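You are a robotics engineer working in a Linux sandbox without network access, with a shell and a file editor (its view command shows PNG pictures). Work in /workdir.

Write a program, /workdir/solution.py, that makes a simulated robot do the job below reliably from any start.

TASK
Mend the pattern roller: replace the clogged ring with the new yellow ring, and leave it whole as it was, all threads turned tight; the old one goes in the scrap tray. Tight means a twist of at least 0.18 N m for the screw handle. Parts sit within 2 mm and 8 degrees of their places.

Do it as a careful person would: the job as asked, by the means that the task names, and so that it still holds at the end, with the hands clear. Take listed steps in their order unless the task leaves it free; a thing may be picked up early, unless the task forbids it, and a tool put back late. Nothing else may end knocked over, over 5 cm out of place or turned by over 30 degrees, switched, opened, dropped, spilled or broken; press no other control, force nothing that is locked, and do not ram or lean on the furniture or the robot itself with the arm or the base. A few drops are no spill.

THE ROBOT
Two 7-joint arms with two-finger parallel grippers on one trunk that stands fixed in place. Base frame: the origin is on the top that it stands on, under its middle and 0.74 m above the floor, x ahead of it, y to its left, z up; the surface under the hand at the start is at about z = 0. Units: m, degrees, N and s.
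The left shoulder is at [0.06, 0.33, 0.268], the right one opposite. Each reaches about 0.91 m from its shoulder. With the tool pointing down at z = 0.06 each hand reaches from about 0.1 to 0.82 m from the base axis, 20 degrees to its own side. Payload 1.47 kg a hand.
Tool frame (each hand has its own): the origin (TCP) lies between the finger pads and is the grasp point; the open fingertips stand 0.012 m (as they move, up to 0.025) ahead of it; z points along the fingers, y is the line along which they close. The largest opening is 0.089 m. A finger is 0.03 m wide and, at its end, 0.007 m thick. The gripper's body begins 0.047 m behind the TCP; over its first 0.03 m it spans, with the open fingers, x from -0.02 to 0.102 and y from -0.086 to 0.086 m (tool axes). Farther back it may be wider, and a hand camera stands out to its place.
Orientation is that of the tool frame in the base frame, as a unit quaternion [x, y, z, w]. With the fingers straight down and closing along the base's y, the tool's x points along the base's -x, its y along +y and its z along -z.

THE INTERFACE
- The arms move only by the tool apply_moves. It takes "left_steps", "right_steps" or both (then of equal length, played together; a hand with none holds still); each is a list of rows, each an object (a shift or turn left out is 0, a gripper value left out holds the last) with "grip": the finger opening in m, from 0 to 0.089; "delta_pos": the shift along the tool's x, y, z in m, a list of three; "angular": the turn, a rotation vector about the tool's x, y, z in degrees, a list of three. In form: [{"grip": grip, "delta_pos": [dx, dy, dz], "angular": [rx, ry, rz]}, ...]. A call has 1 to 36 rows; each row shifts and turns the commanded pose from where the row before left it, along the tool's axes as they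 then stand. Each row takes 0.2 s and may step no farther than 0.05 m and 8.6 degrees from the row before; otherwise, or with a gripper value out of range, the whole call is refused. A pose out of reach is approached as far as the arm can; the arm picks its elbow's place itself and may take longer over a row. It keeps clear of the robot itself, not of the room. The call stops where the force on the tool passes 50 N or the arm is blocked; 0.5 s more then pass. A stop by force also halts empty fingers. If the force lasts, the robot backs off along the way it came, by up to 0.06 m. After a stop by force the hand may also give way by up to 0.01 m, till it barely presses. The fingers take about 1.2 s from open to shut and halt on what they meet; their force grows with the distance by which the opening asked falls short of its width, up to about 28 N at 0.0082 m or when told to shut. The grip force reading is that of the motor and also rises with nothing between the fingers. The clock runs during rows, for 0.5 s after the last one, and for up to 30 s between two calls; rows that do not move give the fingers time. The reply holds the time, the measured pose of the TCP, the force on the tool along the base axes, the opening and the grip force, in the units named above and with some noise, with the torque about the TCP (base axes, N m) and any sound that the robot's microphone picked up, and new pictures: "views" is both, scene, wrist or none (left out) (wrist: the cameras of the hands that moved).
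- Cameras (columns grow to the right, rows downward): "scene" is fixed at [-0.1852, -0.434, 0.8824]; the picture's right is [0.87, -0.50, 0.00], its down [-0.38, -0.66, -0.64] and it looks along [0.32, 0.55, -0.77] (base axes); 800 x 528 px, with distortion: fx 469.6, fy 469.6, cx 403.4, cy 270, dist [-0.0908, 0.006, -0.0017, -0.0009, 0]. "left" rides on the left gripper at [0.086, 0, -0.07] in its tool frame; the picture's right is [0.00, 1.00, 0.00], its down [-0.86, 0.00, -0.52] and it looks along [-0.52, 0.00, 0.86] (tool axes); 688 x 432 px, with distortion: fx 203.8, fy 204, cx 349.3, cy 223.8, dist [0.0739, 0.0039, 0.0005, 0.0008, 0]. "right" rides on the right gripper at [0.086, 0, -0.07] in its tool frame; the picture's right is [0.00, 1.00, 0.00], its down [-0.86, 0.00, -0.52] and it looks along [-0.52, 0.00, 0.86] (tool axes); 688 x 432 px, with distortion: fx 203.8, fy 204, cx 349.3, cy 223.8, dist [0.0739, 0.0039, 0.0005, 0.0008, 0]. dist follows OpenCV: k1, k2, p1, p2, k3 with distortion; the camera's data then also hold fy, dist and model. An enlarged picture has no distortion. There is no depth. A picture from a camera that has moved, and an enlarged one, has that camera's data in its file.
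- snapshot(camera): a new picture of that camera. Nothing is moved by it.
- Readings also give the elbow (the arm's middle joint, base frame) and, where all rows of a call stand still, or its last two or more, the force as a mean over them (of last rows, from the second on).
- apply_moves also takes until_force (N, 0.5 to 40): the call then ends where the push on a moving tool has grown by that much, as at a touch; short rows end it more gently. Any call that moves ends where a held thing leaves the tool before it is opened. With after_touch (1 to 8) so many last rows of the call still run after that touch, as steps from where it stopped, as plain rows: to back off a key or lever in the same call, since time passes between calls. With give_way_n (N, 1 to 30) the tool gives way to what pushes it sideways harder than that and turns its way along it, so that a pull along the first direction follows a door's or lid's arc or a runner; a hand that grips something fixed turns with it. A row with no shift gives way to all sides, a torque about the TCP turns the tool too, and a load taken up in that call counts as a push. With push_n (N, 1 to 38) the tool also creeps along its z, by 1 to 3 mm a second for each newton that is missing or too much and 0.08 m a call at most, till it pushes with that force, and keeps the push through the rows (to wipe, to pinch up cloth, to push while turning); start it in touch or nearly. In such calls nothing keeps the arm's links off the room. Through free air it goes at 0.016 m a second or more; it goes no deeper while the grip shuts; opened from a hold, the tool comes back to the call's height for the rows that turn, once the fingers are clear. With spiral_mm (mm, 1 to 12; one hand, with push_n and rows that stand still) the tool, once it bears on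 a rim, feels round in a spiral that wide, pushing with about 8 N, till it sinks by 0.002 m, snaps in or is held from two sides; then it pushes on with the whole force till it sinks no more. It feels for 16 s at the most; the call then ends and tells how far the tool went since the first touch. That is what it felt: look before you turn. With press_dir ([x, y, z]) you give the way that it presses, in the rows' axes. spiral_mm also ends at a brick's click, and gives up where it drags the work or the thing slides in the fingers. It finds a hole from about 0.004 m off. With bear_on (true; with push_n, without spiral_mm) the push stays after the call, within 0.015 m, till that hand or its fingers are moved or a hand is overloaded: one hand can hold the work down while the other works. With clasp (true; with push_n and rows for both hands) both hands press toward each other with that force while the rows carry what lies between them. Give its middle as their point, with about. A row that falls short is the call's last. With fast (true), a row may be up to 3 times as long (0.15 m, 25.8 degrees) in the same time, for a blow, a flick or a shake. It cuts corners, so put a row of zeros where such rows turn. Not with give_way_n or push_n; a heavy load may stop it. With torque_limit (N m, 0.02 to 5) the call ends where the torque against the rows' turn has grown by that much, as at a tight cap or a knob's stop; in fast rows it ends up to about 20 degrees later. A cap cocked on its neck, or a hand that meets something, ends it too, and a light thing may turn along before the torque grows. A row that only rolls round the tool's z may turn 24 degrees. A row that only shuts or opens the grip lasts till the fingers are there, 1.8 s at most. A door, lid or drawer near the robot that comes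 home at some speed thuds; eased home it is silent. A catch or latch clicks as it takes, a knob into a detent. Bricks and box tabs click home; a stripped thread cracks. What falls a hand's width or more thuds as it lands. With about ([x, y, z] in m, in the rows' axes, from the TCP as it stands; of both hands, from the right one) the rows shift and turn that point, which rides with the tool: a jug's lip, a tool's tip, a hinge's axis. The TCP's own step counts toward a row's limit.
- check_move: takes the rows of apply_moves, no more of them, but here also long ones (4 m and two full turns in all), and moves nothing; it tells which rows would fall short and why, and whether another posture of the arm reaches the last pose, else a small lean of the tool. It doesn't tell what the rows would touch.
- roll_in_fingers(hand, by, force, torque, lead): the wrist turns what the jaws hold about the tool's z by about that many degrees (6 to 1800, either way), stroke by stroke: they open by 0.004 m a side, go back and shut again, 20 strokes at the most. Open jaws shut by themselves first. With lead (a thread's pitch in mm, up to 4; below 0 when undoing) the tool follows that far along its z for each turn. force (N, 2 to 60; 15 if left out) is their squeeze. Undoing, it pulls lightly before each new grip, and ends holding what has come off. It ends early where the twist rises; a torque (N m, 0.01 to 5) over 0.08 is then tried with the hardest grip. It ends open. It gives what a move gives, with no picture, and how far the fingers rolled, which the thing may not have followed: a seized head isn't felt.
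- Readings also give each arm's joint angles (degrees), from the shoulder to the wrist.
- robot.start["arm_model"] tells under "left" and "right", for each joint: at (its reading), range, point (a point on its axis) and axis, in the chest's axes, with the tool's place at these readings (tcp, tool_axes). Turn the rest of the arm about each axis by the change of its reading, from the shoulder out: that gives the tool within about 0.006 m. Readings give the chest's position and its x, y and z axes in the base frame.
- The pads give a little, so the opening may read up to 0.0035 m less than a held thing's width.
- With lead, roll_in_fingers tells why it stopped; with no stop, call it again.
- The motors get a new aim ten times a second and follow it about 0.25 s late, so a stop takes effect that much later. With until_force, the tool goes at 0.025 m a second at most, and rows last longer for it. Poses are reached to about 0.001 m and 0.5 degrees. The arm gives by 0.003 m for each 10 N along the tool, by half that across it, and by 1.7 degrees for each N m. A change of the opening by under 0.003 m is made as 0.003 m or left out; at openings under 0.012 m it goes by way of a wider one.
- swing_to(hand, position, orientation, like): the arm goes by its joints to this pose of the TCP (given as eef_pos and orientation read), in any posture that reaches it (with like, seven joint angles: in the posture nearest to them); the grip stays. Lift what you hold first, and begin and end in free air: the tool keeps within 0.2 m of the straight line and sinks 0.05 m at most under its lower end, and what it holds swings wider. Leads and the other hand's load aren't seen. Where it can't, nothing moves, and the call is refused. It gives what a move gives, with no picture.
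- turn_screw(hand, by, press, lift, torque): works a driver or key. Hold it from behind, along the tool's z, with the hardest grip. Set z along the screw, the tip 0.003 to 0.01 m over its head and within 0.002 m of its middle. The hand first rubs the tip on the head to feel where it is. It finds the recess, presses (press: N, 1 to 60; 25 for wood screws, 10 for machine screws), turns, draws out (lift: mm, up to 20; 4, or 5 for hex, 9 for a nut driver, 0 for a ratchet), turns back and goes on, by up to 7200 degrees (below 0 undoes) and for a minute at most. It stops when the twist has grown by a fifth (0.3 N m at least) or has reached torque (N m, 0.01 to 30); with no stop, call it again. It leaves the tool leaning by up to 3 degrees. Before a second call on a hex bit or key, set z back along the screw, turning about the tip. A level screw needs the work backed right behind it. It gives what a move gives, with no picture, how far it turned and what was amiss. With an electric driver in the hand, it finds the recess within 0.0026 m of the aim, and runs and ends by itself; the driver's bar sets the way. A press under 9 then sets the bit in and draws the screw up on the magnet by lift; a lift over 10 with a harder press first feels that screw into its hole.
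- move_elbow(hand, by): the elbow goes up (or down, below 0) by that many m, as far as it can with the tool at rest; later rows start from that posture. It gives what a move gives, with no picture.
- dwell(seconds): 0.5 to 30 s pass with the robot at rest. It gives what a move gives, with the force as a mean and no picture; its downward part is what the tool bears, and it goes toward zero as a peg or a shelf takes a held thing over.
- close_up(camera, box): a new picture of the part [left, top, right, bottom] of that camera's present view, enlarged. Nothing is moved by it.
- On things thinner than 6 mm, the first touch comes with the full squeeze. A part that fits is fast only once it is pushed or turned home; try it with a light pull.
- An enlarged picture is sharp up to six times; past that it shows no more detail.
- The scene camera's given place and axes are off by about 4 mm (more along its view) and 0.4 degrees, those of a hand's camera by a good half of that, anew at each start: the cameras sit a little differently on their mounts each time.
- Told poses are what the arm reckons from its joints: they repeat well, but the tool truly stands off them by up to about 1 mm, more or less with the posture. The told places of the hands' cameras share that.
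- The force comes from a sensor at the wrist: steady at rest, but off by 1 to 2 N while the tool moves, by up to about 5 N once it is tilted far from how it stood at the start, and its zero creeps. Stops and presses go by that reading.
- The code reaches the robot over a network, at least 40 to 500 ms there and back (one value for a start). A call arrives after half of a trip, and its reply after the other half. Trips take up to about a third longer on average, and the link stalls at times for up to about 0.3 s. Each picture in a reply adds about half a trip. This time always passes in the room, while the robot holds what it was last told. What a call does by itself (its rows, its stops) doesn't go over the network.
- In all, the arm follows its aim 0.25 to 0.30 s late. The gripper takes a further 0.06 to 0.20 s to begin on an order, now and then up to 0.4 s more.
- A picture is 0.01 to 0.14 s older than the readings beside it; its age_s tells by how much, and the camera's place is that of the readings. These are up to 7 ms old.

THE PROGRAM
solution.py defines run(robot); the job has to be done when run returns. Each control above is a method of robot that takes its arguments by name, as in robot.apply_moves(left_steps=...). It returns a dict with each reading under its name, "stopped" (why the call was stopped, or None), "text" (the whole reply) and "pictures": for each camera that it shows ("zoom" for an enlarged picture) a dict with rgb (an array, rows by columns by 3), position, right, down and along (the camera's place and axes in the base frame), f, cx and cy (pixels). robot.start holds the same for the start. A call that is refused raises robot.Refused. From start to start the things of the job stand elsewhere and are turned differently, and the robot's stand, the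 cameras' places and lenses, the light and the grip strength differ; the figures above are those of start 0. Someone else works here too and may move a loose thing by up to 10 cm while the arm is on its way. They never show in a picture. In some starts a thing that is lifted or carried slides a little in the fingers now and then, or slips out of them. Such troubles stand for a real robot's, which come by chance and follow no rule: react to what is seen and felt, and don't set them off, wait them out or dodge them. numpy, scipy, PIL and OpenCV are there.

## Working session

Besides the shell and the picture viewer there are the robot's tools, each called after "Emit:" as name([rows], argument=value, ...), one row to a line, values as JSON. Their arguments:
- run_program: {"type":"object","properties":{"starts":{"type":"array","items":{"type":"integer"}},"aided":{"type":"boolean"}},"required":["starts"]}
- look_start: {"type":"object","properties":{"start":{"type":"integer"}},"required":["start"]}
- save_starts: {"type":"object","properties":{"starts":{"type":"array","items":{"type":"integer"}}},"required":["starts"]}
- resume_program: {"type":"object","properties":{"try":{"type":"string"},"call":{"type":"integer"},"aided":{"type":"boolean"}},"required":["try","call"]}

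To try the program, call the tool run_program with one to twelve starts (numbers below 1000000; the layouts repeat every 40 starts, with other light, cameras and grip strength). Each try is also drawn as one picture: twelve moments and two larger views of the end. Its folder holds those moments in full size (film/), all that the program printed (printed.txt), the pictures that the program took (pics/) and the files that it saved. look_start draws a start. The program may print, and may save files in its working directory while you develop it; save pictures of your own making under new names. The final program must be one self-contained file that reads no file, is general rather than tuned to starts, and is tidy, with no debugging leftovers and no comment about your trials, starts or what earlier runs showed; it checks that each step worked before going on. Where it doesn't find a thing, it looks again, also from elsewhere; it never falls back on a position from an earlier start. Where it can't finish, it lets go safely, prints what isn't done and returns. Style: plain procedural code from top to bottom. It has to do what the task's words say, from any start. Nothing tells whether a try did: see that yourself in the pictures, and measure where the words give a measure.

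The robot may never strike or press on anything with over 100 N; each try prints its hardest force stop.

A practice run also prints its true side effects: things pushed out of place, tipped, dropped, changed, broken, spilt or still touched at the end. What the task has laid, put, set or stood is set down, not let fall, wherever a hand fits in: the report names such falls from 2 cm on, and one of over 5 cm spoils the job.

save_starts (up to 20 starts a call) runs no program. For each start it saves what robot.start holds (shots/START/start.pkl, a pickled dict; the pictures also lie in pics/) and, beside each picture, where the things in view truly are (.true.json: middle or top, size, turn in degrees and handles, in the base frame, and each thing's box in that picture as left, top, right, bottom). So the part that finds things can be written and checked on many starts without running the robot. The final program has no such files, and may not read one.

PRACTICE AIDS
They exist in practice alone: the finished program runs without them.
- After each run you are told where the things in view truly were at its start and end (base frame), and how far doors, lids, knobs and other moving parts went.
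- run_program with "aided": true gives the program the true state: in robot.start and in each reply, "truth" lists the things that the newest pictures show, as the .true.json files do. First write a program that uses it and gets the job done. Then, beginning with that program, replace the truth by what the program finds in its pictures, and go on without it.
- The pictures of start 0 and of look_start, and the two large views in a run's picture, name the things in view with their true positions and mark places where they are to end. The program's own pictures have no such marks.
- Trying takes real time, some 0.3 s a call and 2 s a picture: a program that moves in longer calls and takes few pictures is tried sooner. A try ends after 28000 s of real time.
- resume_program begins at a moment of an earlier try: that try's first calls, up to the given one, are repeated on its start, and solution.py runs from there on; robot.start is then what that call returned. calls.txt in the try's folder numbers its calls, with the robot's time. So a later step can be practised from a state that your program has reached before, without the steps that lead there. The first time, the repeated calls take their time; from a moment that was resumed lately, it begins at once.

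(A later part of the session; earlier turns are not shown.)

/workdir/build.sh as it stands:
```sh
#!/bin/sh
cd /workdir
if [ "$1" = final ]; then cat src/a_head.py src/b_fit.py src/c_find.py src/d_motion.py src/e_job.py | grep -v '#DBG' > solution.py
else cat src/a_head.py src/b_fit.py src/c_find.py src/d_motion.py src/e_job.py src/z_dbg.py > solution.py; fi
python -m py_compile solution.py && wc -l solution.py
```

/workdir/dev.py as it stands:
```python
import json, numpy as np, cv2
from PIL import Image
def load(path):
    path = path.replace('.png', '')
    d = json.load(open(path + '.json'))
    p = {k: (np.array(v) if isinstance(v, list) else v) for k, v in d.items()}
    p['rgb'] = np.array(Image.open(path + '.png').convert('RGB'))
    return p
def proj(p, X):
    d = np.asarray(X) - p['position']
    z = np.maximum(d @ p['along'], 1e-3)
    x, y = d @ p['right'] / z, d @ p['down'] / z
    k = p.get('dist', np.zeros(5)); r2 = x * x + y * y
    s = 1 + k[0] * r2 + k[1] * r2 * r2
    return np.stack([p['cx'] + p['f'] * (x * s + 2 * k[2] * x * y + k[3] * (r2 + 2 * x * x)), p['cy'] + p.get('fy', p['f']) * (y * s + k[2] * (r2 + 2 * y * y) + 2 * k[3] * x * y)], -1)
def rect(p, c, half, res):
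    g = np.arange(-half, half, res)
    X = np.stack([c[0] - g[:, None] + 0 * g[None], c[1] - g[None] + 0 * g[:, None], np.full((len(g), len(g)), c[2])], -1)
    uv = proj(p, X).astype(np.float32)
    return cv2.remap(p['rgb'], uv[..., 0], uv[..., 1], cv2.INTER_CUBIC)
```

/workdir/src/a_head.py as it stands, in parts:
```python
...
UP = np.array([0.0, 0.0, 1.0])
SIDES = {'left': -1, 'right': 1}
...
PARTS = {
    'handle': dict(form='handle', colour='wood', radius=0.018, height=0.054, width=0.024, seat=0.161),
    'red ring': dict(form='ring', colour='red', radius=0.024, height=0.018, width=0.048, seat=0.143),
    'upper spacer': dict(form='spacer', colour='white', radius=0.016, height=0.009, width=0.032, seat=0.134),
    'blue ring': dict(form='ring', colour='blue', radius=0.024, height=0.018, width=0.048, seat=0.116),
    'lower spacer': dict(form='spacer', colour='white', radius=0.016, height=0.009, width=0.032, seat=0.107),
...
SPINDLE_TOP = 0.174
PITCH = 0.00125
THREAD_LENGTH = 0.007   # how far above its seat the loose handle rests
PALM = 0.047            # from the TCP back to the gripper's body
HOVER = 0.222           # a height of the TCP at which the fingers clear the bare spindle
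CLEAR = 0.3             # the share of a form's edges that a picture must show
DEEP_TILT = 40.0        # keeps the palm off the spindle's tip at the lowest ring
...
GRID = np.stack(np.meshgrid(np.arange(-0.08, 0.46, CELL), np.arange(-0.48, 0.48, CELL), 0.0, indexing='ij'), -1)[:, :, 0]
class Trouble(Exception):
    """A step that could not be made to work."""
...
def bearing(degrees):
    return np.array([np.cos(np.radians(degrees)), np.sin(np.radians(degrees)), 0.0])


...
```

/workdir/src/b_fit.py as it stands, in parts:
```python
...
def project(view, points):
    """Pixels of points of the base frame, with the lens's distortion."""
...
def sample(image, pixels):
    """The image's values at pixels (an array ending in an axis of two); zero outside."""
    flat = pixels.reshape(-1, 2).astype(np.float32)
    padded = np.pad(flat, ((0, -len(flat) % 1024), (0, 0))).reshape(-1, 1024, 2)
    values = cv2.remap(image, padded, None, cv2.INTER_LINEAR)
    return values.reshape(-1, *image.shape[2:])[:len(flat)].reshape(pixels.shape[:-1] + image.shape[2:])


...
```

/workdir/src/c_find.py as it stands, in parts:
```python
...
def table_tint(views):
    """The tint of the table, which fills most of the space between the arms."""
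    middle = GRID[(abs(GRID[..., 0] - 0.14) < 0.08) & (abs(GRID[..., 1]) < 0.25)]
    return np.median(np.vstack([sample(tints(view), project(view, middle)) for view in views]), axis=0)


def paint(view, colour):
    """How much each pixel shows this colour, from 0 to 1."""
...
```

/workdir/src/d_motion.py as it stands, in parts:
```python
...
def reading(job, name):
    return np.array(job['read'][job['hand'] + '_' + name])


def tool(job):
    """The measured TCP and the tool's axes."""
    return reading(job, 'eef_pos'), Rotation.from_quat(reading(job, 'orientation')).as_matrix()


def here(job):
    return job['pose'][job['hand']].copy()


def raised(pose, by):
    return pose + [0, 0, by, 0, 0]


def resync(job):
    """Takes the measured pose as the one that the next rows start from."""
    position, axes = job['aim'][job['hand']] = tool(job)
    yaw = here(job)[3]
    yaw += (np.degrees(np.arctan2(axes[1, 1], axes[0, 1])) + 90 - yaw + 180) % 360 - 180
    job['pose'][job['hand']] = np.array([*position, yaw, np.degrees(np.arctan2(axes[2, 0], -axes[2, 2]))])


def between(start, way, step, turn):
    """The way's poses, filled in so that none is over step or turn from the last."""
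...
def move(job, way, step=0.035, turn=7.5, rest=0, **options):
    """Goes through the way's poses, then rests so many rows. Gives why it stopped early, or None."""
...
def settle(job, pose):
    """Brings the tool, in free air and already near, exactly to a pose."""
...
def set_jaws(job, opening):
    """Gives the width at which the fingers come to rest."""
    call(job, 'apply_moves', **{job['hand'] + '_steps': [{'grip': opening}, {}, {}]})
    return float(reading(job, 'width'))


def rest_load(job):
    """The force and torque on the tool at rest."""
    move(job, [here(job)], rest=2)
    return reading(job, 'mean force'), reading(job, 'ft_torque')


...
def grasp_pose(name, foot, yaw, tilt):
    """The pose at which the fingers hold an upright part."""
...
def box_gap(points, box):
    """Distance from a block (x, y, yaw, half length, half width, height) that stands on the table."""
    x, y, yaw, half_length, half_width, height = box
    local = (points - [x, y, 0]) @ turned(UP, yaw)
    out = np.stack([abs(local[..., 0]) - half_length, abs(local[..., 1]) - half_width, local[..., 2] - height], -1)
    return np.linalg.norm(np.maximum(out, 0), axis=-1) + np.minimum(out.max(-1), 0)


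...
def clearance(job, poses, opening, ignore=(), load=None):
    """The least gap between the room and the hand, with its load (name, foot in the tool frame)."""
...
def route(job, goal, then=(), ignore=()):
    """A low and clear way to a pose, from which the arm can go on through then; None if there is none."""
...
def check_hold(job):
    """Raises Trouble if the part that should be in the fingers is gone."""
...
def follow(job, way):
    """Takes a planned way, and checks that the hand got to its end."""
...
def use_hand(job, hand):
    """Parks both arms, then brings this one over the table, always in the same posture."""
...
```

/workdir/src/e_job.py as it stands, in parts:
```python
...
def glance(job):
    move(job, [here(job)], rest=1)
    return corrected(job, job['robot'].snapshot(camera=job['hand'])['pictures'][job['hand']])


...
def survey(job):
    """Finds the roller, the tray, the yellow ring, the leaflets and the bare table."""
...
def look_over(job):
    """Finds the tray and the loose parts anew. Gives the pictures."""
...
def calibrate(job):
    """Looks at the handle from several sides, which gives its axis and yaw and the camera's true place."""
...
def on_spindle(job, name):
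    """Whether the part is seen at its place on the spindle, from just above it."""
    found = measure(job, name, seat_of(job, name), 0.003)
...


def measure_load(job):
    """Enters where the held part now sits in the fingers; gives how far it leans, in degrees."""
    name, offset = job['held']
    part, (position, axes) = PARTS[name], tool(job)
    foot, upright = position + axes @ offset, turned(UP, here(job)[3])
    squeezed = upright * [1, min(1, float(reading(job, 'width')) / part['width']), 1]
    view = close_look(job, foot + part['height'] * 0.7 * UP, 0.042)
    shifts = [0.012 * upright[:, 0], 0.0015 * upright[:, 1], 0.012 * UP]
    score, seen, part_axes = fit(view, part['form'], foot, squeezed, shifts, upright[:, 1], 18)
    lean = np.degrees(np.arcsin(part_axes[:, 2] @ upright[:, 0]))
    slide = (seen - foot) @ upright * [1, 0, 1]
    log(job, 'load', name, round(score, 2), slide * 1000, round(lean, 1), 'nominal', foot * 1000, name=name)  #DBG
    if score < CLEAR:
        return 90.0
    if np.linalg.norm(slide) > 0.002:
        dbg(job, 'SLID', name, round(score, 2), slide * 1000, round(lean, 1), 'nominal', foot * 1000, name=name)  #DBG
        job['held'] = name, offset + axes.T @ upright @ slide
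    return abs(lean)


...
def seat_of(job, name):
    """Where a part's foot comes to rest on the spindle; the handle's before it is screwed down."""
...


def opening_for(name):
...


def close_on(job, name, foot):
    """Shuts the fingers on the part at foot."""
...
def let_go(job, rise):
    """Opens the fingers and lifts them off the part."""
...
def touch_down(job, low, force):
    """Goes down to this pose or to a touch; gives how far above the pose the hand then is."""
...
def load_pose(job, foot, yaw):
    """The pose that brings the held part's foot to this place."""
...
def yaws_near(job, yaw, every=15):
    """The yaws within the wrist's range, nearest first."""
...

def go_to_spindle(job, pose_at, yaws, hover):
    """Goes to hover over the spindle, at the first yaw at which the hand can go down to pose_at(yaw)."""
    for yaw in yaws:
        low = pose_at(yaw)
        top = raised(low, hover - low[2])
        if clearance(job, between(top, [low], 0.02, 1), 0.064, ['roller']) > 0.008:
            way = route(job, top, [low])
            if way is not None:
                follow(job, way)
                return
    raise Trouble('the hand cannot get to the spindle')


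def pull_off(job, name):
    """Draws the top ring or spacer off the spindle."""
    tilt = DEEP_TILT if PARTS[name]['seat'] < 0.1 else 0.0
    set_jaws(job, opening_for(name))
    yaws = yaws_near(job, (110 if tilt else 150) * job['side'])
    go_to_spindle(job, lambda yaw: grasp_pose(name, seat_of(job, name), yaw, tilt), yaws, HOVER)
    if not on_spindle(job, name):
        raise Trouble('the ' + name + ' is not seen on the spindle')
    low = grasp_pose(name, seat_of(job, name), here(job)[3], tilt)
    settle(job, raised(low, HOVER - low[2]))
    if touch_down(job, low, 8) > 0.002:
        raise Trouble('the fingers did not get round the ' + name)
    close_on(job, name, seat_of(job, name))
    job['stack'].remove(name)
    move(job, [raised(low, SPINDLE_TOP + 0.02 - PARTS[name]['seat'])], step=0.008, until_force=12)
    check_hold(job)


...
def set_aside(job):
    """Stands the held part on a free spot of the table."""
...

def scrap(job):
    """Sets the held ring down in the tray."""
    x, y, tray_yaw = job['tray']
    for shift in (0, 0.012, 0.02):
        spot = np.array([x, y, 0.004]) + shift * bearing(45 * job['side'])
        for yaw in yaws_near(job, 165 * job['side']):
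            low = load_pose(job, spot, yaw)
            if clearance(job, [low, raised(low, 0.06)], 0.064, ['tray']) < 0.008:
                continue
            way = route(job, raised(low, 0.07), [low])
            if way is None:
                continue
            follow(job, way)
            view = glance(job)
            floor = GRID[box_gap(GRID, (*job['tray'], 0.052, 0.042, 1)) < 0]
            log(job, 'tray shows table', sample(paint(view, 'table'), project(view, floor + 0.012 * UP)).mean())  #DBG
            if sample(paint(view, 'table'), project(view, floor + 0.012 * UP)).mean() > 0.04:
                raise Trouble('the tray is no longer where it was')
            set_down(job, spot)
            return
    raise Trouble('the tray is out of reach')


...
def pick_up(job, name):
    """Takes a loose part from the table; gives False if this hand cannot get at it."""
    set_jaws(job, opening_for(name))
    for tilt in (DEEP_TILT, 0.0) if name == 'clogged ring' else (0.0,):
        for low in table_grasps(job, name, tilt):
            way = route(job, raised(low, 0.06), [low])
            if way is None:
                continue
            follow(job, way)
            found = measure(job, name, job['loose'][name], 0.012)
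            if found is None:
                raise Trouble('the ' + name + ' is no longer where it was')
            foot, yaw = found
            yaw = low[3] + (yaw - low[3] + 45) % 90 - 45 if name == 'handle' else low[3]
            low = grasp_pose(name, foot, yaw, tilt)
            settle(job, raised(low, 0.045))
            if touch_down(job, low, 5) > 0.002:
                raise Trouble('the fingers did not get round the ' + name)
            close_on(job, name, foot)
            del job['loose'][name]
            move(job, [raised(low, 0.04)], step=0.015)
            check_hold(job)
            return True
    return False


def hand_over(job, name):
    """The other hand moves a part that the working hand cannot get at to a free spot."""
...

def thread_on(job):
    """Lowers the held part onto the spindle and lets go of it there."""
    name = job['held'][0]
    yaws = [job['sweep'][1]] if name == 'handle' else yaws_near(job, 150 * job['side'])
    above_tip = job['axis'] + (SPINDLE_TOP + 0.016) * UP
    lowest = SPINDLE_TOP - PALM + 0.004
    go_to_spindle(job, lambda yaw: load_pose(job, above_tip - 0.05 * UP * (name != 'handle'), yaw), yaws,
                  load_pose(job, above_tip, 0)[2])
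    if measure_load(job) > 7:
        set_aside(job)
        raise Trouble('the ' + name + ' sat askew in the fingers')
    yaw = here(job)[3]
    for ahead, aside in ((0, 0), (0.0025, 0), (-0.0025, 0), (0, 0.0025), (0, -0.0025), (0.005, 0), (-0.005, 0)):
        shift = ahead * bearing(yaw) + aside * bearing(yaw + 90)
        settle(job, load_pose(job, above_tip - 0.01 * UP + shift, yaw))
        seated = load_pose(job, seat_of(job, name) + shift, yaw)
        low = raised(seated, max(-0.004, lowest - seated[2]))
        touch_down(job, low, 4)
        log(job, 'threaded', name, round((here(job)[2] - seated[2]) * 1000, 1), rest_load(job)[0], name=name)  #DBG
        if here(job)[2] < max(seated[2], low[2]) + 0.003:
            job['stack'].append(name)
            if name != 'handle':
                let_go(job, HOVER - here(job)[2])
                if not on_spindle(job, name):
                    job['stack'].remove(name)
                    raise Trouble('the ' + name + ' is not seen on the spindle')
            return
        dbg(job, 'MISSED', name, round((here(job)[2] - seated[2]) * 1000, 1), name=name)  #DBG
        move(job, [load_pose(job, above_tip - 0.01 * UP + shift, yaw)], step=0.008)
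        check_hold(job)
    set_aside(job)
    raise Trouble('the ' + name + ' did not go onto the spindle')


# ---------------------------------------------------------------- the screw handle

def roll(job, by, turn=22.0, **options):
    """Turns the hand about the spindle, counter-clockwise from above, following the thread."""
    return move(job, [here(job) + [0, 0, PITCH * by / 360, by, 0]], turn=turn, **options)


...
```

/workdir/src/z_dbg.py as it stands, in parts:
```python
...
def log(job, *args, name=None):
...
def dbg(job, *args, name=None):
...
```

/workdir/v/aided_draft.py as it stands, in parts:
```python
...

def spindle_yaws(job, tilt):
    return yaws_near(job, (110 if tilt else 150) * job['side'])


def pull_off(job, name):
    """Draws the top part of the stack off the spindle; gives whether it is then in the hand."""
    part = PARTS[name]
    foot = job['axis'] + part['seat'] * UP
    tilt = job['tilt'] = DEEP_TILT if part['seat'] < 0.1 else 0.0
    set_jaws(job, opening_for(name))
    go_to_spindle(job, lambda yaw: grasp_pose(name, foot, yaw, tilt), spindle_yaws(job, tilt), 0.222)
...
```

```bash
cd /workdir && python - <<'E'
from t_fit import *
P='runs/013_start39/pics/'
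vs=[load(P+n+'_right') for n in ('013','018','022','027')]
tt=table_tint(vs)
out=[]
for n in ('266','289','311','333'):
    v=load(P+n+'_right'); v['table']=tt
    im=np.hstack([v['rgb'],(np.dstack([paint(v,'red'),paint(v,'table'),paint(v,'black')])*255).astype(np.uint8)])
    out.append(im)
Image.fromarray(np.vstack(out[:3])).save('v/a.png')
E
```

```text
(no output)
```

View /workdir/v/a.png

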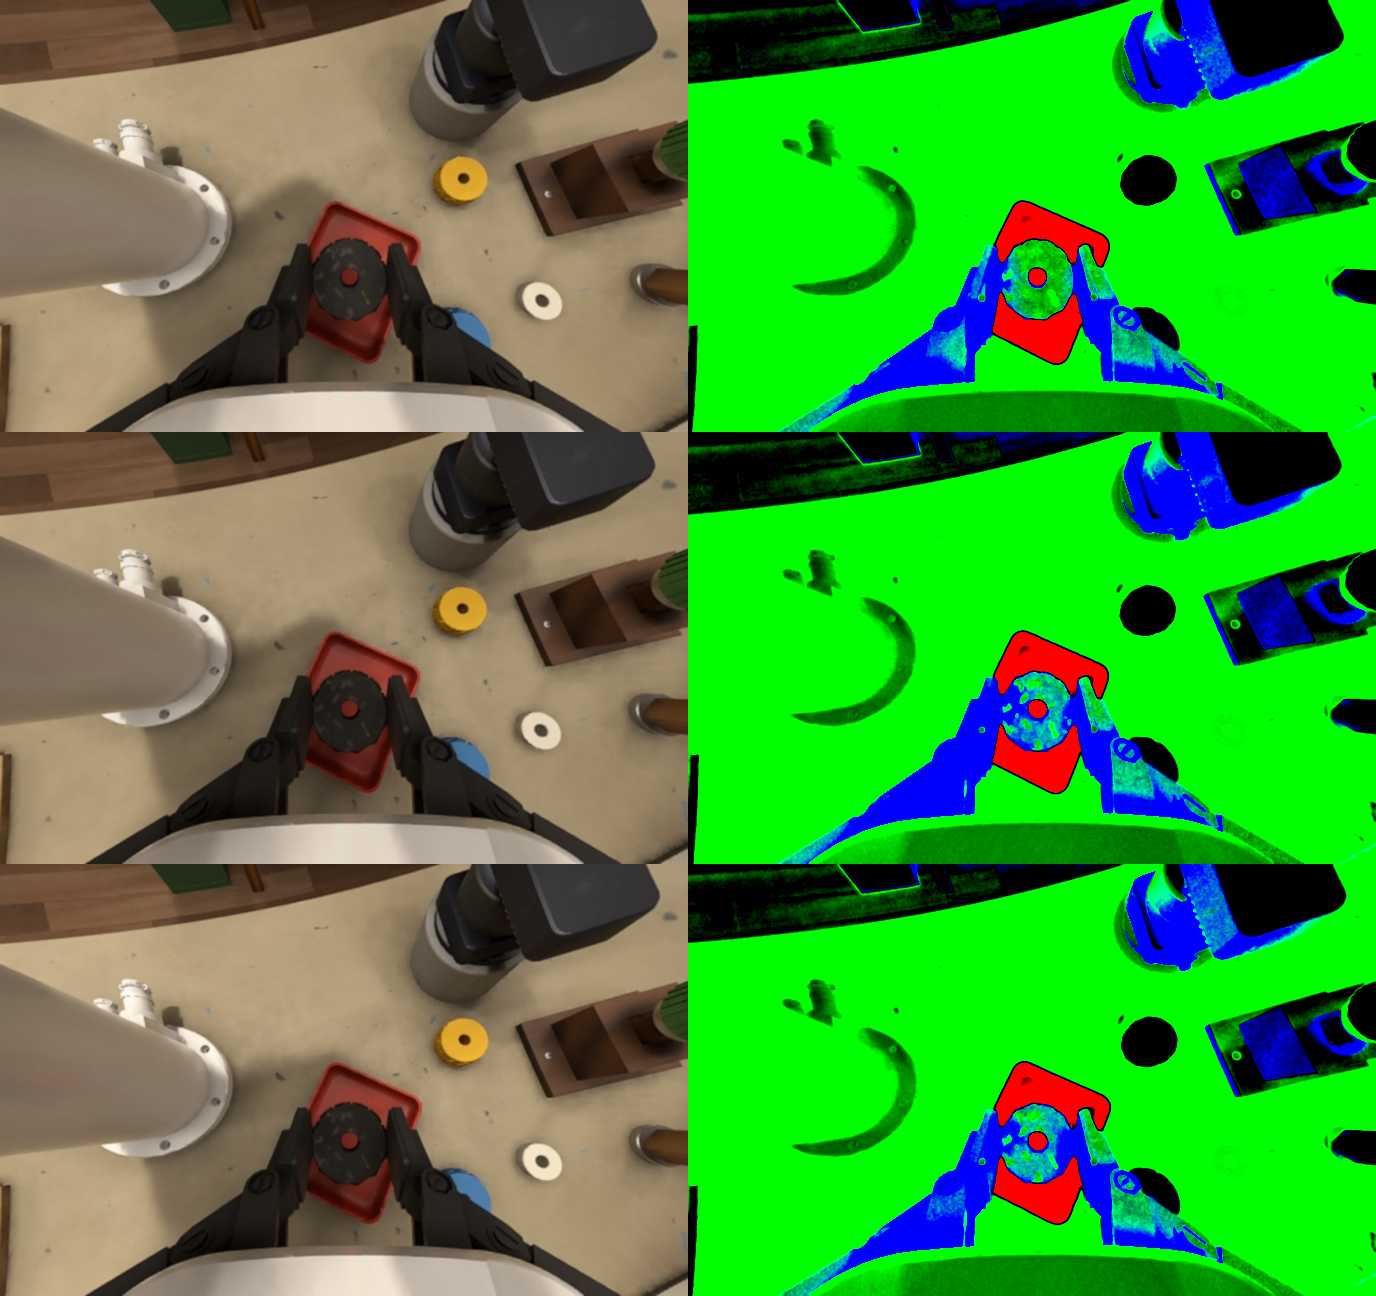

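```bash
cd /workdir && head -75 runs/013_start5/log.txt | cut -c1-200
```

```text
43s #22 find yellow ring 1.0 [ 0.146 -0.034] | [0.15, -0.034, 0.009] y-21.0 t0
78s #42 find yellow ring 1.0 [ 0.15  -0.032] | [0.15, -0.034, 0.009] y-21.0 t0
83s #46 cal 0.59 [  73.93  -139.825  156.84 ]
89s #50 cal 0.57 [  73.02  -138.59   156.515]
95s #54 cal 0.53 [  71.85  -136.965  157.165]
100s #58 cal 0.57 [  68.6   -138.525  155.605]
106s #62 cal 0.49 [  67.755 -140.15   156.84 ]
106s #62 calibrated [  70.937 -140.131    2.628    0.575   -3.536] res 0.575 3.3
273s #133 handle weighs 0.48 (np.float64(-180.15), np.float64(-0.15000000000000568)) | [0.069, -0.139, 0.217] y-91.0 t0
279s #137 load handle 0.5 [-5.372  0.    -0.188] 1.3 nominal [ 172.602 -143.995   72.798] | [0.174, -0.143, 0.101] y150.0 t0
279s #137 SLID handle 0.5 [-5.372  0.    -0.188] 1.3 nominal [ 172.602 -143.995   72.798] | [0.174, -0.143, 0.101] y150.0 t0
285s #139 set down handle -0.7 | [0.172, -0.147, 0.027] y150.0 t0
294s #146 measure red ring 0.53 [  70.352 -140.196  143.   ] | [0.07, -0.14, 0.152] y91.0 t0
314s #157 load red ring 0.74 [-1.855  0.    -2.338] 1.1 nominal [ 242.942 -107.353   71.1  ] | [0.243, -0.108, 0.079] y91.0 t0
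314s #157 SLID red ring 0.74 [-1.855  0.    -2.338] 1.1 nominal [ 242.942 -107.353   71.1  ] | [0.243, -0.108, 0.079] y91.0 t0
319s #159 set down red ring -1.8 | [0.242, -0.108, 0.009] y91.0 t0
328s #166 measure upper spacer 0.58 [  69.962 -140.283  134.   ] | [0.07, -0.14, 0.138] y91.0 t0
348s #177 load upper spacer 0.64 [-1.613  0.    -1.948] 1.5 nominal [ 219.838 -202.829   70.   ] | [0.219, -0.203, 0.074] y61.0 t0
348s #177 SLID upper spacer 0.64 [-1.613  0.    -1.948] 1.5 nominal [ 219.838 -202.829   70.   ] | [0.219, -0.203, 0.074] y61.0 t0
353s #179 set down upper spacer -1.8 | [0.218, -0.203, 0.005] y61.0 t0
363s #186 measure blue ring 0.5 [  70.287 -140.391  116.   ] | [0.07, -0.14, 0.125] y91.0 t0
382s #195 load blue ring 0.78 [-0.656  0.    -0.91 ] 0.5 nominal [255.504 -24.081  70.601] | [0.255, -0.024, 0.079] y91.0 t0
387s #197 set down blue ring 0.3 | [0.255, -0.025, 0.009] y91.0 t0
397s #204 measure lower spacer 0.53 [  69.897 -140.456  107.   ] | [0.07, -0.14, 0.111] y91.0 t0 [0.218, -0.203, 0.005] y61.0 t0
420s #215 load lower spacer 0.62 [ 0.13   0.    -0.065] 0.0 nominal [232.078  60.012  70.1  ] | [0.232, 0.059, 0.075] y91.0 t0 [0.218, -0.203, 0.005] y61.0 t0
424s #217 set down lower spacer -0.6 | [0.231, 0.059, 0.005] y91.0 t0 [0.218, -0.203, 0.005] y61.0 t0
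435s #224 measure clogged ring 0.44 [  71.349 -140.391   89.   ] | [0.07, -0.14, 0.098] y91.0 t0
459s #235 tray shows table 0.049
459s #235    at 458.8 [   0.127    0.158    0.106 -165.      40.   ] None | [0.12, 0.156, 0.082] y36.0 t0
479s #252 find handle 0.9 [ 0.172 -0.148] | [0.172, -0.147, 0.027] y150.0 t0
479s #252 find red ring 1.0 [ 0.236 -0.108] | [0.242, -0.109, 0.009] y91.0 t0
479s #252 find upper spacer 1.0 [ 0.216 -0.204] | [0.232, 0.059, 0.005] y91.0 t0 [0.218, -0.203, 0.005] y61.0 t0
479s #252 find blue ring 1.0 [ 0.25  -0.024] | [0.255, -0.025, 0.009] y91.0 t0
479s #252 find lower spacer 1.0 [0.23  0.058] | [0.232, 0.059, 0.005] y91.0 t0 [0.218, -0.203, 0.005] y61.0 t0
479s #252 find yellow ring 1.0 [ 0.146 -0.032] | [0.15, -0.034, 0.009] y-21.0 t0
488s #256 tray shows table 0.023
489s #258 load clogged ring 0.72 [-0.939 -0.    -0.13 ] 0.6 nominal [119.402 157.395  73.486] | [0.119, 0.158, 0.083] y36.0 t0
494s #260 set down clogged ring -0.1 | [0.119, 0.158, 0.013] y35.0 t0
503s #267 measure yellow ring 0.8 [150.42 -33.95   0.  ] | [0.15, -0.034, 0.009] y-21.0 t0
518s #276 load yellow ring 0.65 [-1.436  0.    -0.715] 0.5 nominal [  70.12 -140.45  190.6 ] | [0.07, -0.14, 0.199] y-21.0 t0
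530s #282 threaded yellow ring 15.2 [ 0.07  0.2  -0.33] | [0.071, -0.14, 0.114] y-21.0 t0
536s #286 measure yellow ring 0.51 [  69.767 -140.218   89.   ] | [0.07, -0.14, 0.098] y-22.0 t0
543s #291 measure lower spacer 0.89 [231.95  58.52   0.  ] | [0.232, 0.059, 0.005] y91.0 t0 [0.218, -0.203, 0.005] y61.0 t0
561s #302 load lower spacer 0.59 [-1.595  0.    -0.91 ] 0.5 nominal [  69.65 -141.48  189.2 ] | [0.07, -0.141, 0.194] y91.0 t0 [0.218, -0.203, 0.005] y61.0 t0
574s #308 threaded lower spacer 0.0 [-0.01  0.17  0.2 ] | [0.07, -0.14, 0.112] y91.0 t0 [0.218, -0.203, 0.005] y61.0 t0
579s #312 measure lower spacer 0.55 [  70.33 -140.63  107.  ] | [0.07, -0.14, 0.111] y91.0 t0 [0.218, -0.203, 0.005] y61.0 t0
587s #317 measure blue ring 0.82 [255.33  -25.105   0.   ] | [0.255, -0.025, 0.009] y91.0 t0
605s #328 load blue ring 0.61 [-2.086 -0.    -1.04 ] 0.5 nominal [  70.227 -142.108  190.1  ] | [0.07, -0.141, 0.199] y91.0 t0
605s #328 SLID blue ring 0.61 [-2.086 -0.    -1.04 ] 0.5 nominal [  70.227 -142.108  190.1  ] | [0.07, -0.141, 0.199] y91.0 t0
614s #332 threaded blue ring -1.2 [0.59 0.29 0.25] | [0.069, -0.141, 0.125] y91.0 t0
619s #336 measure blue ring 0.53 [  69.81  -140.738  116.   ] | [0.069, -0.141, 0.125] y91.0 t0
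626s #341 measure upper spacer 0.87 [ 218.405 -202.895    0.   ] | [0.07, -0.14, 0.111] y90.0 t0 [0.218, -0.203, 0.005] y61.0 t0
644s #352 load upper spacer 0.52 [0.414 0.    0.91 ] -0.3 nominal [  70.132 -139.292  189.   ] | [0.07, -0.14, 0.111] y90.0 t0 [0.071, -0.14, 0.194] y105.0 t0
656s #358 threaded upper spacer -0.3 [0.09 0.29 0.35] | [0.07, -0.141, 0.111] y90.0 t0 [0.07, -0.141, 0.138] y106.0 t0
661s #362 measure upper spacer 0.6 [  70.482 -141.171  134.   ] | [0.07, -0.14, 0.111] y90.0 t0 [0.07, -0.141, 0.138] y106.0 t0
668s #367 measure red ring 0.73 [ 242.175 -108.78     0.   ] | [0.242, -0.109, 0.009] y91.0 t0
681s #375 load red ring 0.63 [0.963 0.    0.196] -0.8 nominal [  70.439 -140.521  190.299] | [0.07, -0.142, 0.199] y91.0 t0
692s #381 threaded red ring -0.1 [0.26 0.67 0.68] | [0.07, -0.142, 0.152] y91.0 t0
697s #385 measure red ring 0.56 [  70.07  -141.063  143.   ] | [0.07, -0.141, 0.152] y91.0 t0
704s #390 measure handle 0.6 [ 173.755 -146.375    0.   ] | [0.172, -0.147, 0.027] y150.0 t0
724s #401 load handle 0.49 [ 0.678  0.    -0.904] 1.2 nominal [  69.405 -140.312  189.4  ] | [0.071, -0.14, 0.216] y-90.0 t0
732s #405 threaded handle 5.4 [-0.14  0.27 -0.64] | [0.072, -0.142, 0.201] y-90.0 t0
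732s #405 MISSED handle 5.4 | [0.072, -0.142, 0.201] y-90.0 t0
738s #409 threaded handle 5.7 [ 0.1  -0.03  0.07] | [0.075, -0.141, 0.201] y-90.0 t0
738s #409 MISSED handle 5.7 | [0.075, -0.141, 0.201] y-90.0 t0
748s #416 threaded handle 0.1 [0.51 0.11 0.34] | [0.069, -0.14, 0.195] y-90.0 t0
750s #418    at 750.2 [ 0.071 -0.143  0.243  0.114  0.229] None | [0.072, -0.143, 0.229] y-90.0 t1
760s #421    at 759.8 [   0.165    0.121    0.319 -180.       0.115] None | [0.164, 0.121, 0.305] y90.0 t0
778s #438 find clogged ring 0.73 [0.118 0.158] | [0.119, 0.158, 0.013] y35.0 t0
796s #454 find clogged ring 0.8 [0.118 0.158] | [0.119, 0.158, 0.013] y35.0 t0
806s #458 load handle 0.5 [0.302 0.    0.652] 0.7 nominal [  70.704 -140.762  189.8  ] | [0.072, -0.141, 0.218] y-91.0 t0
816s #464 threaded handle -4.0 [ 0.11  0.11 -0.54] | [0.072, -0.141, 0.192] y-90.0 t0
820s #468 load handle 0.49 [0.627 0.    0.652] 0.7 nominal [  70.405 -140.727  189.6  ] | [0.072, -0.141, 0.218] y-90.0 t0
830s #474 threaded handle -4.0 [ 0.14  0.09 -0.66] | [0.071, -0.141, 0.192] y-90.0 t1
834s #478 load handle 0.48 [0.497 0.    0.327] 0.7 nominal [  70.288 -141.196  190.199] | [0.072, -0.141, 0.218] y-90.0 t0
```

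```bash
cd /workdir && python - <<'E'
import re
s=open('src/e_job.py').read()

# measure_load: judge across and along the line of sight separately
old=s[s.index("    log(job, 'load', name"):s.index("    return abs(lean)")]
new='''    ray = (foot + part['height'] * UP - view['position']) @ upright
    along = slide @ ray / np.linalg.norm(ray)
    across = np.linalg.norm(slide - along * ray / np.linalg.norm(ray))
    log(job, 'load', name, round(score, 2), slide * 1000, round(lean, 1), f'ac {across*1000:.1f} al {along*1000:.1f}', 'nominal', foot * 1000, 'yaw', here(job)[3], name=name)  #DBG
    if score < CLEAR:
        return 90.0
    if across > 0.0015 or abs(along) > 0.006:
        dbg(job, 'SLID', name, round(score, 2), slide * 1000, round(lean, 1), 'nominal', foot * 1000, 'yaw', here(job)[3], name=name)  #DBG
        job['held'] = name, offset + axes.T @ upright @ slide
'''
s=s.replace(old,new)

old=s[s.index("            view = glance(job)\n            floor"):s.index("                raise Trouble('the tray is no longer")]
new='''            if not tray_below(job):
'''
s=s.replace(old,new)
s=s.replace('''def scrap(job):''','''def tray_below(job):
    """Whether the tray's floor shows red on either side of the held ring, between the fingers."""
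    view, (position, axes) = glance(job), tool(job)
    floor = GRID[box_gap(GRID, (*job['tray'], 0.05, 0.04, 1)) < 0] + 0.012 * UP
    sights = (floor - view['position']) / np.linalg.norm(floor - view['position'], axis=1, keepdims=True)
    ring = position + axes @ job['held'][1] + 0.012 * UP - view['position']
    seen = (np.linalg.norm(np.cross(sights, ring), axis=1) > 0.029) & (abs((floor - position) @ axes[:, 1]) < 0.025)
    log(job, 'tray red', seen.sum(), sample(paint(view, 'red'), project(view, floor))[seen].mean() if seen.any() else None)  #DBG
    return seen.sum() < 20 or sample(paint(view, 'red'), project(view, floor[seen])).mean() > 0.75


def scrap(job):''')

s=s.replace("for tilt in (DEEP_TILT, 0.0) if name == 'clogged ring' else (0.0,):","for tilt in (DEEP_TILT, 0.0) if name == 'yellow ring' else (0.0,):")

old=s[s.index("def thread_on(job):"):]
new='''def thread_on(job):
    """Lowers the held part onto the spindle, feeling for its tip, and lets go of it there."""
    name = job['held'][0]
    above_tip = job['axis'] + (SPINDLE_TOP + 0.016) * UP
    lowest = 0.0 if job['tilt'] else SPINDLE_TOP - PALM + 0.004

    def bottom(yaw, shift=0):
        seated = load_pose(job, seat_of(job, name) + shift, yaw)
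        return raised(seated, max(-0.004, lowest - seated[2]))

    go_to_spindle(job, bottom, spindle_yaws(job, job['tilt']), load_pose(job, above_tip, 0)[2])
    if measure_load(job) > 7:
        set_aside(job)
        raise Trouble('the ' + name + ' sat askew in the fingers')
    yaw = here(job)[3]
    for distance, direction in [(0, 0)] + [(0.002, d) for d in (0, 180, 60, 240, 120, 300)] + [(0.004, d) for d in (0, 180, 90, 270)]:
        shift = distance * bearing(yaw + direction)
        top = load_pose(job, above_tip - 0.01 * UP + shift, yaw)
        settle(job, top)
        above = touch_down(job, bottom(yaw, shift), 4)
        log(job, 'threaded', name, round(above * 1000, 1), rest_load(job)[0], name=name)  #DBG
        if above < 0.007 and top[2] - here(job)[2] > 0.009:
            job['stack'].append(name)
            job['yaw'][name] = yaw
            let_go(job, hover_for(name) - here(job)[2])
            if not on_spindle(job, name):
                job['stack'].remove(name)
                raise Trouble('the ' + name + ' is not seen on the spindle')
            return
        dbg(job, 'MISSED', name, round(above * 1000, 1), name=name)  #DBG
        move(job, [top], step=0.008)
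        check_hold(job)
    set_aside(job)
    raise Trouble('the ' + name + ' did not go onto the spindle')


# ---------------------------------------------------------------- the screw handle

def roll(job, by, rise=0.0, turn=22.0, **options):
    """Turns the upright hand about the spindle, counter-clockwise from above."""
    start = here(job) * [1, 1, 1, 1, 0]
    return move(job, [start, start + [0, 0, rise, by, 0]], turn=turn, **options)


def new_grip(job, by):
    """Lets go of the handle, turns the hand by a multiple of a quarter turn, and grips again."""
    set_jaws(job, opening_for('handle'))
    roll(job, by, rest=1)
    if abs(set_jaws(job, 0.0) - PARTS['handle']['width']) > 0.003:
        raise Trouble('the fingers did not close on the flats of the handle')


def grip_handle(job, foot, sense):
    """Grips the handle on the spindle where the wrist has the widest sweep in this sense; gives that sweep."""
    set_jaws(job, opening_for('handle'))
    for span in (180, 90):
        middle = job['yaw']['handle'] + span / 2
        for yaw in yaws_near(job, middle + 90 * round((90 * job['side'] - middle) / 90), 90):
            low, end = (grasp_pose('handle', foot, yaw + sign * span / 2, 0) for sign in (-sense, sense))
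            if clearance(job, between(low, [end], 1, 10), 0.04, ['roller']) < 0.008:
                continue
            way = route(job, raised(low, 0.06), [low, end, raised(end, 0.04)])
            if way is None:
                continue
            follow(job, way)
            settle(job, raised(low, 0.05))
            if touch_down(job, low, 6) > 0.002:
                raise Trouble('the fingers did not get round the handle')
            new_grip(job, 0)
            return span
    raise Trouble('the hand cannot turn the handle')


def unscrew(job):
    """Turns the handle till it is free, and lifts it off."""
    span = grip_handle(job, job['axis'] + PARTS['handle']['seat'] * UP, 1)
    free_height = here(job)[2] + THREAD_LENGTH
    roll(job, 10, turn=2)
    roll(job, span - 10, PITCH * span / 360)
    for _ in range(round(7 * 360 / span)):
        new_grip(job, -span)
        roll(job, span, min(PITCH * span / 360, free_height - here(job)[2]))
    set_jaws(job, opening_for('handle'))
    empty = rest_load(job)[0][2]
    close_on(job, 'handle', seat_of(job, 'handle'))
    move(job, [raised(here(job), 0.009)], step=0.003, until_force=8)
    weight = empty - rest_load(job)[0][2]
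    dbg(job, 'handle weighs', weight, span, name='handle')  #DBG
    if weight > 1.4:
        touch_down(job, raised(here(job), -0.009), 6)
        let_go(job, 0.06)
        raise Trouble('the handle is still on its thread')
    job['stack'].remove('handle')
    move(job, [raised(here(job), 0.015)], step=0.005, until_force=8)
    check_hold(job)


def screw_tight(job):
    """Turns the handle down its thread, and then slowly till the twist is reached."""
    span = grip_handle(job, seat_of(job, 'handle'), -1)
    seated_height, first_yaw = here(job)[2] - THREAD_LENGTH, here(job)[3]
    for stroke in range(round(9 * 360 / span)):
        if stroke:
            new_grip(job, span)
        far_to_go = (stroke + 1) * span < 4.6 * 360
        stopped = roll(job, -span, max(-PITCH * span / 360, seated_height - here(job)[2]), 22 if far_to_go else 3, torque_limit=0.1)
        dbg(job, 'in', stroke, stopped, here(job)[2:4], *rest_load(job), reading(job, 'width'), name='handle')  #DBG
        if stopped:
            break
    if here(job)[3] < first_yaw - span + 45:
        new_grip(job, 90)
    for _ in range(40):
        roll(job, -2.0)
        force, torque = rest_load(job)
        dbg(job, '  tighten', here(job)[3], force, torque, reading(job, 'width'), name='handle')  #DBG
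        if abs(torque[2]) > 0.3:
            break
    set_jaws(job, opening_for('handle'))
    dbg(job, '  tighten', here(job)[3], *rest_load(job), reading(job, 'width'), name='handle')  #DBG
    move(job, [raised(here(job), 0.07)], step=0.02)


# ---------------------------------------------------------------- the job

def place_of(job, name):
    if job['held'] is not None and job['held'][0] == name:
        return 'hand'
    if name in job['stack']:
        return 'spindle'
    if name not in job['loose']:
        return None
    return 'tray' if job['loose'][name][2] else 'table'


def recover(job, name):
    """After a step went wrong: gets the hand clear and finds out where everything is."""
    if job['held'] is None:
        set_jaws(job, max(opening_for(name), min(float(reading(job, 'width')), 0.088)))
    move(job, [raised(here(job), 0.05)], step=0.01, until_force=12)
    if job['hand'] != job['worker'] and job['held'] is None:
        use_hand(job, job['worker'])
    look_over(job)
    if place_of(job, name) is not None:
        return
    hover = np.array([*job['axis'][:2], hover_for(name), 0, 0])
    for yaw in (150, 90, 30):
        go_to_spindle(job, lambda yaw: hover + [0, 0, 0, yaw, 0], yaws_near(job, yaw * job['side']), hover[2])
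        if on_spindle(job, name):
            job['stack'].append(name)
            return
    raise Trouble('the ' + name + ' is not to be seen')


def take(job, name):
    """Gets a part into the working hand, from the spindle or from where it lies."""
    if name == 'handle' and name in job['stack']:
        unscrew(job)
    elif name in job['stack']:
        pull_off(job, name)
    elif name not in job['loose']:
        raise Trouble('the ' + name + ' has to be looked for')
    elif not pick_up(job, name):
        hand_over(job, name)
        if not pick_up(job, name):
            raise Trouble('the ' + name + ' is out of reach')


def bring(job, name, goal):
    """Takes a part to the table, the tray or the spindle, looking again after each mishap."""
    for attempt in range(5):
        try:
            if attempt:
                recover(job, name)
            if place_of(job, name) not in (goal, 'hand'):
                take(job, name)
            if place_of(job, name) == 'hand':
                {'table': set_aside, 'tray': scrap, 'spindle': thread_on}[goal](job)
            return
        except Trouble as trouble:
            print('Looking again:', trouble)
            dbg(job, '   at', job['read']['clock'], here(job), job['read']['stopped'], name=name)  #DBG
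    raise Trouble('the ' + name + ' could not be brought to the ' + goal)


def run(robot):
    job = dict(robot=robot, read=dict(robot.start), aim={}, pose={}, first={}, mount={}, tint={}, parked=set(),
               held=None, axis=None, tray=None, leaflets=[], loose={}, yaw={},
               stack=[name for name in PARTS if name != 'yellow ring'])
    for job['hand'], job['side'] in SIDES.items():
        job['pose'][job['hand']] = np.array([0, 0, 0, 180.0 * job['side'], 0])
        job['mount'][job['hand']] = np.zeros(3)
        job['first'][job['hand']] = tool(job)
        resync(job)
    use_hand(job, 'right')
    survey(job)
    job['worker'] = 'right' if job['axis'][1] > 0 else 'left'
    if job['worker'] != job['hand']:
        use_hand(job, job['worker'])
        look_over(job)
    calibrate(job)
    stack = ['handle', 'red ring', 'upper spacer', 'blue ring', 'lower spacer']
    for name in stack:
        bring(job, name, 'table')
    bring(job, 'clogged ring', 'tray')
    for name in ['yellow ring'] + stack[::-1]:
        bring(job, name, 'spindle')
    screw_tight(job)
    look_over(job)
'''
s=s.replace(old,new)
s=s.replace('''def go_to_spindle(job, pose_at''','''def spindle_yaws(job, tilt):
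    return yaws_near(job, (110 if tilt else 150) * job['side'])


def hover_for(name):
    """A height of the TCP at which the fingers clear the spindle with this part on it."""
    return 0.255 if name == 'handle' else 0.222


def go_to_spindle(job, pose_at''')
s=s.replace('''    yaws = yaws_near(job, (110 if tilt else 150) * job['side'])
    go_to_spindle(job, lambda yaw: grasp_pose(name, seat_of(job, name), yaw, tilt), yaws, HOVER)''','''    go_to_spindle(job, lambda yaw: grasp_pose(name, seat_of(job, name), yaw, tilt), spindle_yaws(job, tilt), hover_for(name))''')
s=s.replace("settle(job, raised(low, HOVER - low[2]))","settle(job, raised(low, hover_for(name) - low[2]))")
open('src/e_job.py','w').write(s)
h=open('src/a_head.py').read()
h=re.sub(r"HOVER = .*\n","",h)
open('src/a_head.py','w').write(h)
E
grep -n HOVER src/*.py; ./build.sh
```

```text
1202 solution.py
```

```bash
cd /workdir && sed -i 's/ and top\[2\] - here(job)\[2\] > 0.009:/:/' src/e_job.py && ./build.sh
```

```text
1202 solution.py
```

Emit:
run_program(starts=[1,5], aided=true)

```text
start 1: the program ran to its end; ended at 939 s after 512 calls; force stops 0; side effects: none; picture: runs/014_start1/film.png
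truly, at the start (base frame, m): green ring middle [0.13, 0.14, 0.071], turned -90.0 degrees; yellow ring middle [0.232, 0.086, 0.009], turned 98.0 degrees; spacer middle [0.13, 0.14, 0.111], turned -90.0 degrees; blue ring middle [0.13, 0.14, 0.125], turned -90.0 degrees; spacer middle [0.13, 0.14, 0.138], turned -90.0 degrees; red ring middle [0.13, 0.14, 0.152], turned -90.0 degrees; screw handle middle [0.13, 0.14, 0.188], turned -90.0 degrees; clogged ring middle [0.13, 0.14, 0.098], turned -90.0 degrees; scrap top [0.08, -0.16, 0.004], turned -90.0 degrees; pattern roller leaflet middle [0.415, 0.185, 0.133], turned -102.0 degrees; triangular tile middle [0.152, 0.631, 0.006], turned -70.0 degrees; arched tile middle [0.15, 0.7, 0.006], turned -110.0 degrees; roller spindle middle [0.13, 0.14, 0.091], turned -90.0 degrees; oval tile middle [0.07, 0.63, 0.006], turned -120.0 degrees
truly, at the end (base frame, m): green ring middle [0.13, 0.14, 0.071], turned -93.0 degrees; yellow ring middle [0.13, 0.139, 0.098], turned 144.0 degrees; blue ring middle [0.13, 0.14, 0.125], turned -92.0 degrees; spacer middle [0.13, 0.139, 0.138], turned -92.0 degrees; red ring middle [0.13, 0.139, 0.152], turned -93.0 degrees; screw handle middle [0.13, 0.14, 0.188], turned 38.0 degrees; clogged ring middle [0.081, -0.156, 0.013], turned -18.0 degrees; scrap top [0.08, -0.16, 0.004], turned -90.0 degrees; scrap tray middle [0.08, -0.16, 0.011], turned -90.0 degrees; oblong tile middle [0.15, 0.77, 0.006], turned -55.0 degrees; round tile middle [0.07, 0.77, 0.006], turned -90.0 degrees; arched tile middle [0.15, 0.7, 0.006], turned -110.0 degrees; jumbo hangtag middle [0.125, 0.92, 0.017], turned -90.0 degrees; square tile middle [0.07, 0.7, 0.006], turned -65.0 degrees; green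 page middle [0.17, -0.435, 0.018], turned -90.0 degrees; triangular tile middle [0.152, 0.631, 0.006], turned -70.0 degrees
SLID handle 0.49 [-2.145 -0.    -4.095] 0.0 nominal [136.894  23.548  73.901] yaw 60.0 | [0.137, 0.024, 0.099] y-30.0 t0

start 5: the program ran to its end; ended at 1029 s after 544 calls; force stops 0; side effects: none; picture: runs/014_start5/film.png
truly, at the start (base frame, m): green ring middle [0.07, -0.14, 0.071], turned 90.0 degrees; yellow ring middle [0.15, -0.034, 0.009], turned -21.0 degrees; blue ring middle [0.07, -0.14, 0.125], turned 90.0 degrees; red ring middle [0.07, -0.14, 0.152], turned 90.0 degrees; screw handle middle [0.07, -0.14, 0.188], turned 90.0 degrees; clogged ring middle [0.07, -0.14, 0.098], turned 90.0 degrees; scrap top [0.12, 0.16, 0.004], turned 90.0 degrees
truly, at the end (base frame, m): green ring middle [0.07, -0.14, 0.071], turned 87.0 degrees; yellow ring middle [0.07, -0.14, 0.098], turned 1.0 degrees; blue ring middle [0.07, -0.141, 0.125], turned 87.0 degrees; red ring middle [0.07, -0.141, 0.152], turned 88.0 degrees; screw handle middle [0.07, -0.14, 0.188], turned 100.0 degrees; clogged ring middle [0.119, 0.158, 0.013], turned 35.0 degrees; scrap top [0.12, 0.16, 0.004], turned 90.0 degrees; round tile middle [0.13, -0.77, 0.006], turned 90.0 degrees; oblong tile middle [0.05, -0.77, 0.006], turned 125.0 degrees; square tile middle [0.13, -0.7, 0.006], turned 115.0 degrees; jumbo hangtag middle [0.075, -0.92, 0.017], turned 90.0 degrees; arched tile middle [0.05, -0.7, 0.006], turned 70.0 degrees; oval tile middle [0.13, -0.63, 0.006], turned 60.0 degrees; triangular tile middle [0.048, -0.631, 0.006], turned 110.0 degrees; scrap tray middle [0.12, 0.16, 0.011], turned 90.0 degrees
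Looking again: the arm did not get through (None)
   at 294.9 [   0.172   -0.144    0.12  -119.841    0.329] None | [0.172, -0.144, 0.101] y150.0 t1
SLID handle 0.48 [-4.722  0.    -1.163] 1.3 nominal [ 172.046 -144.08    69.799] yaw -120.0 | [0.173, -0.143, 0.097] y150.0 t0
SLID handle 0.49 [-2.083  0.     0.662] 4.4 nominal [  70.483 -140.257  189.301] yaw -150.0 | [0.069, -0.141, 0.217] y120.0 t0
MISSED handle 10.6 | [0.068, -0.142, 0.201] y120.0 t0
MISSED handle 10.4 | [0.066, -0.143, 0.201] y120.0 t0
```

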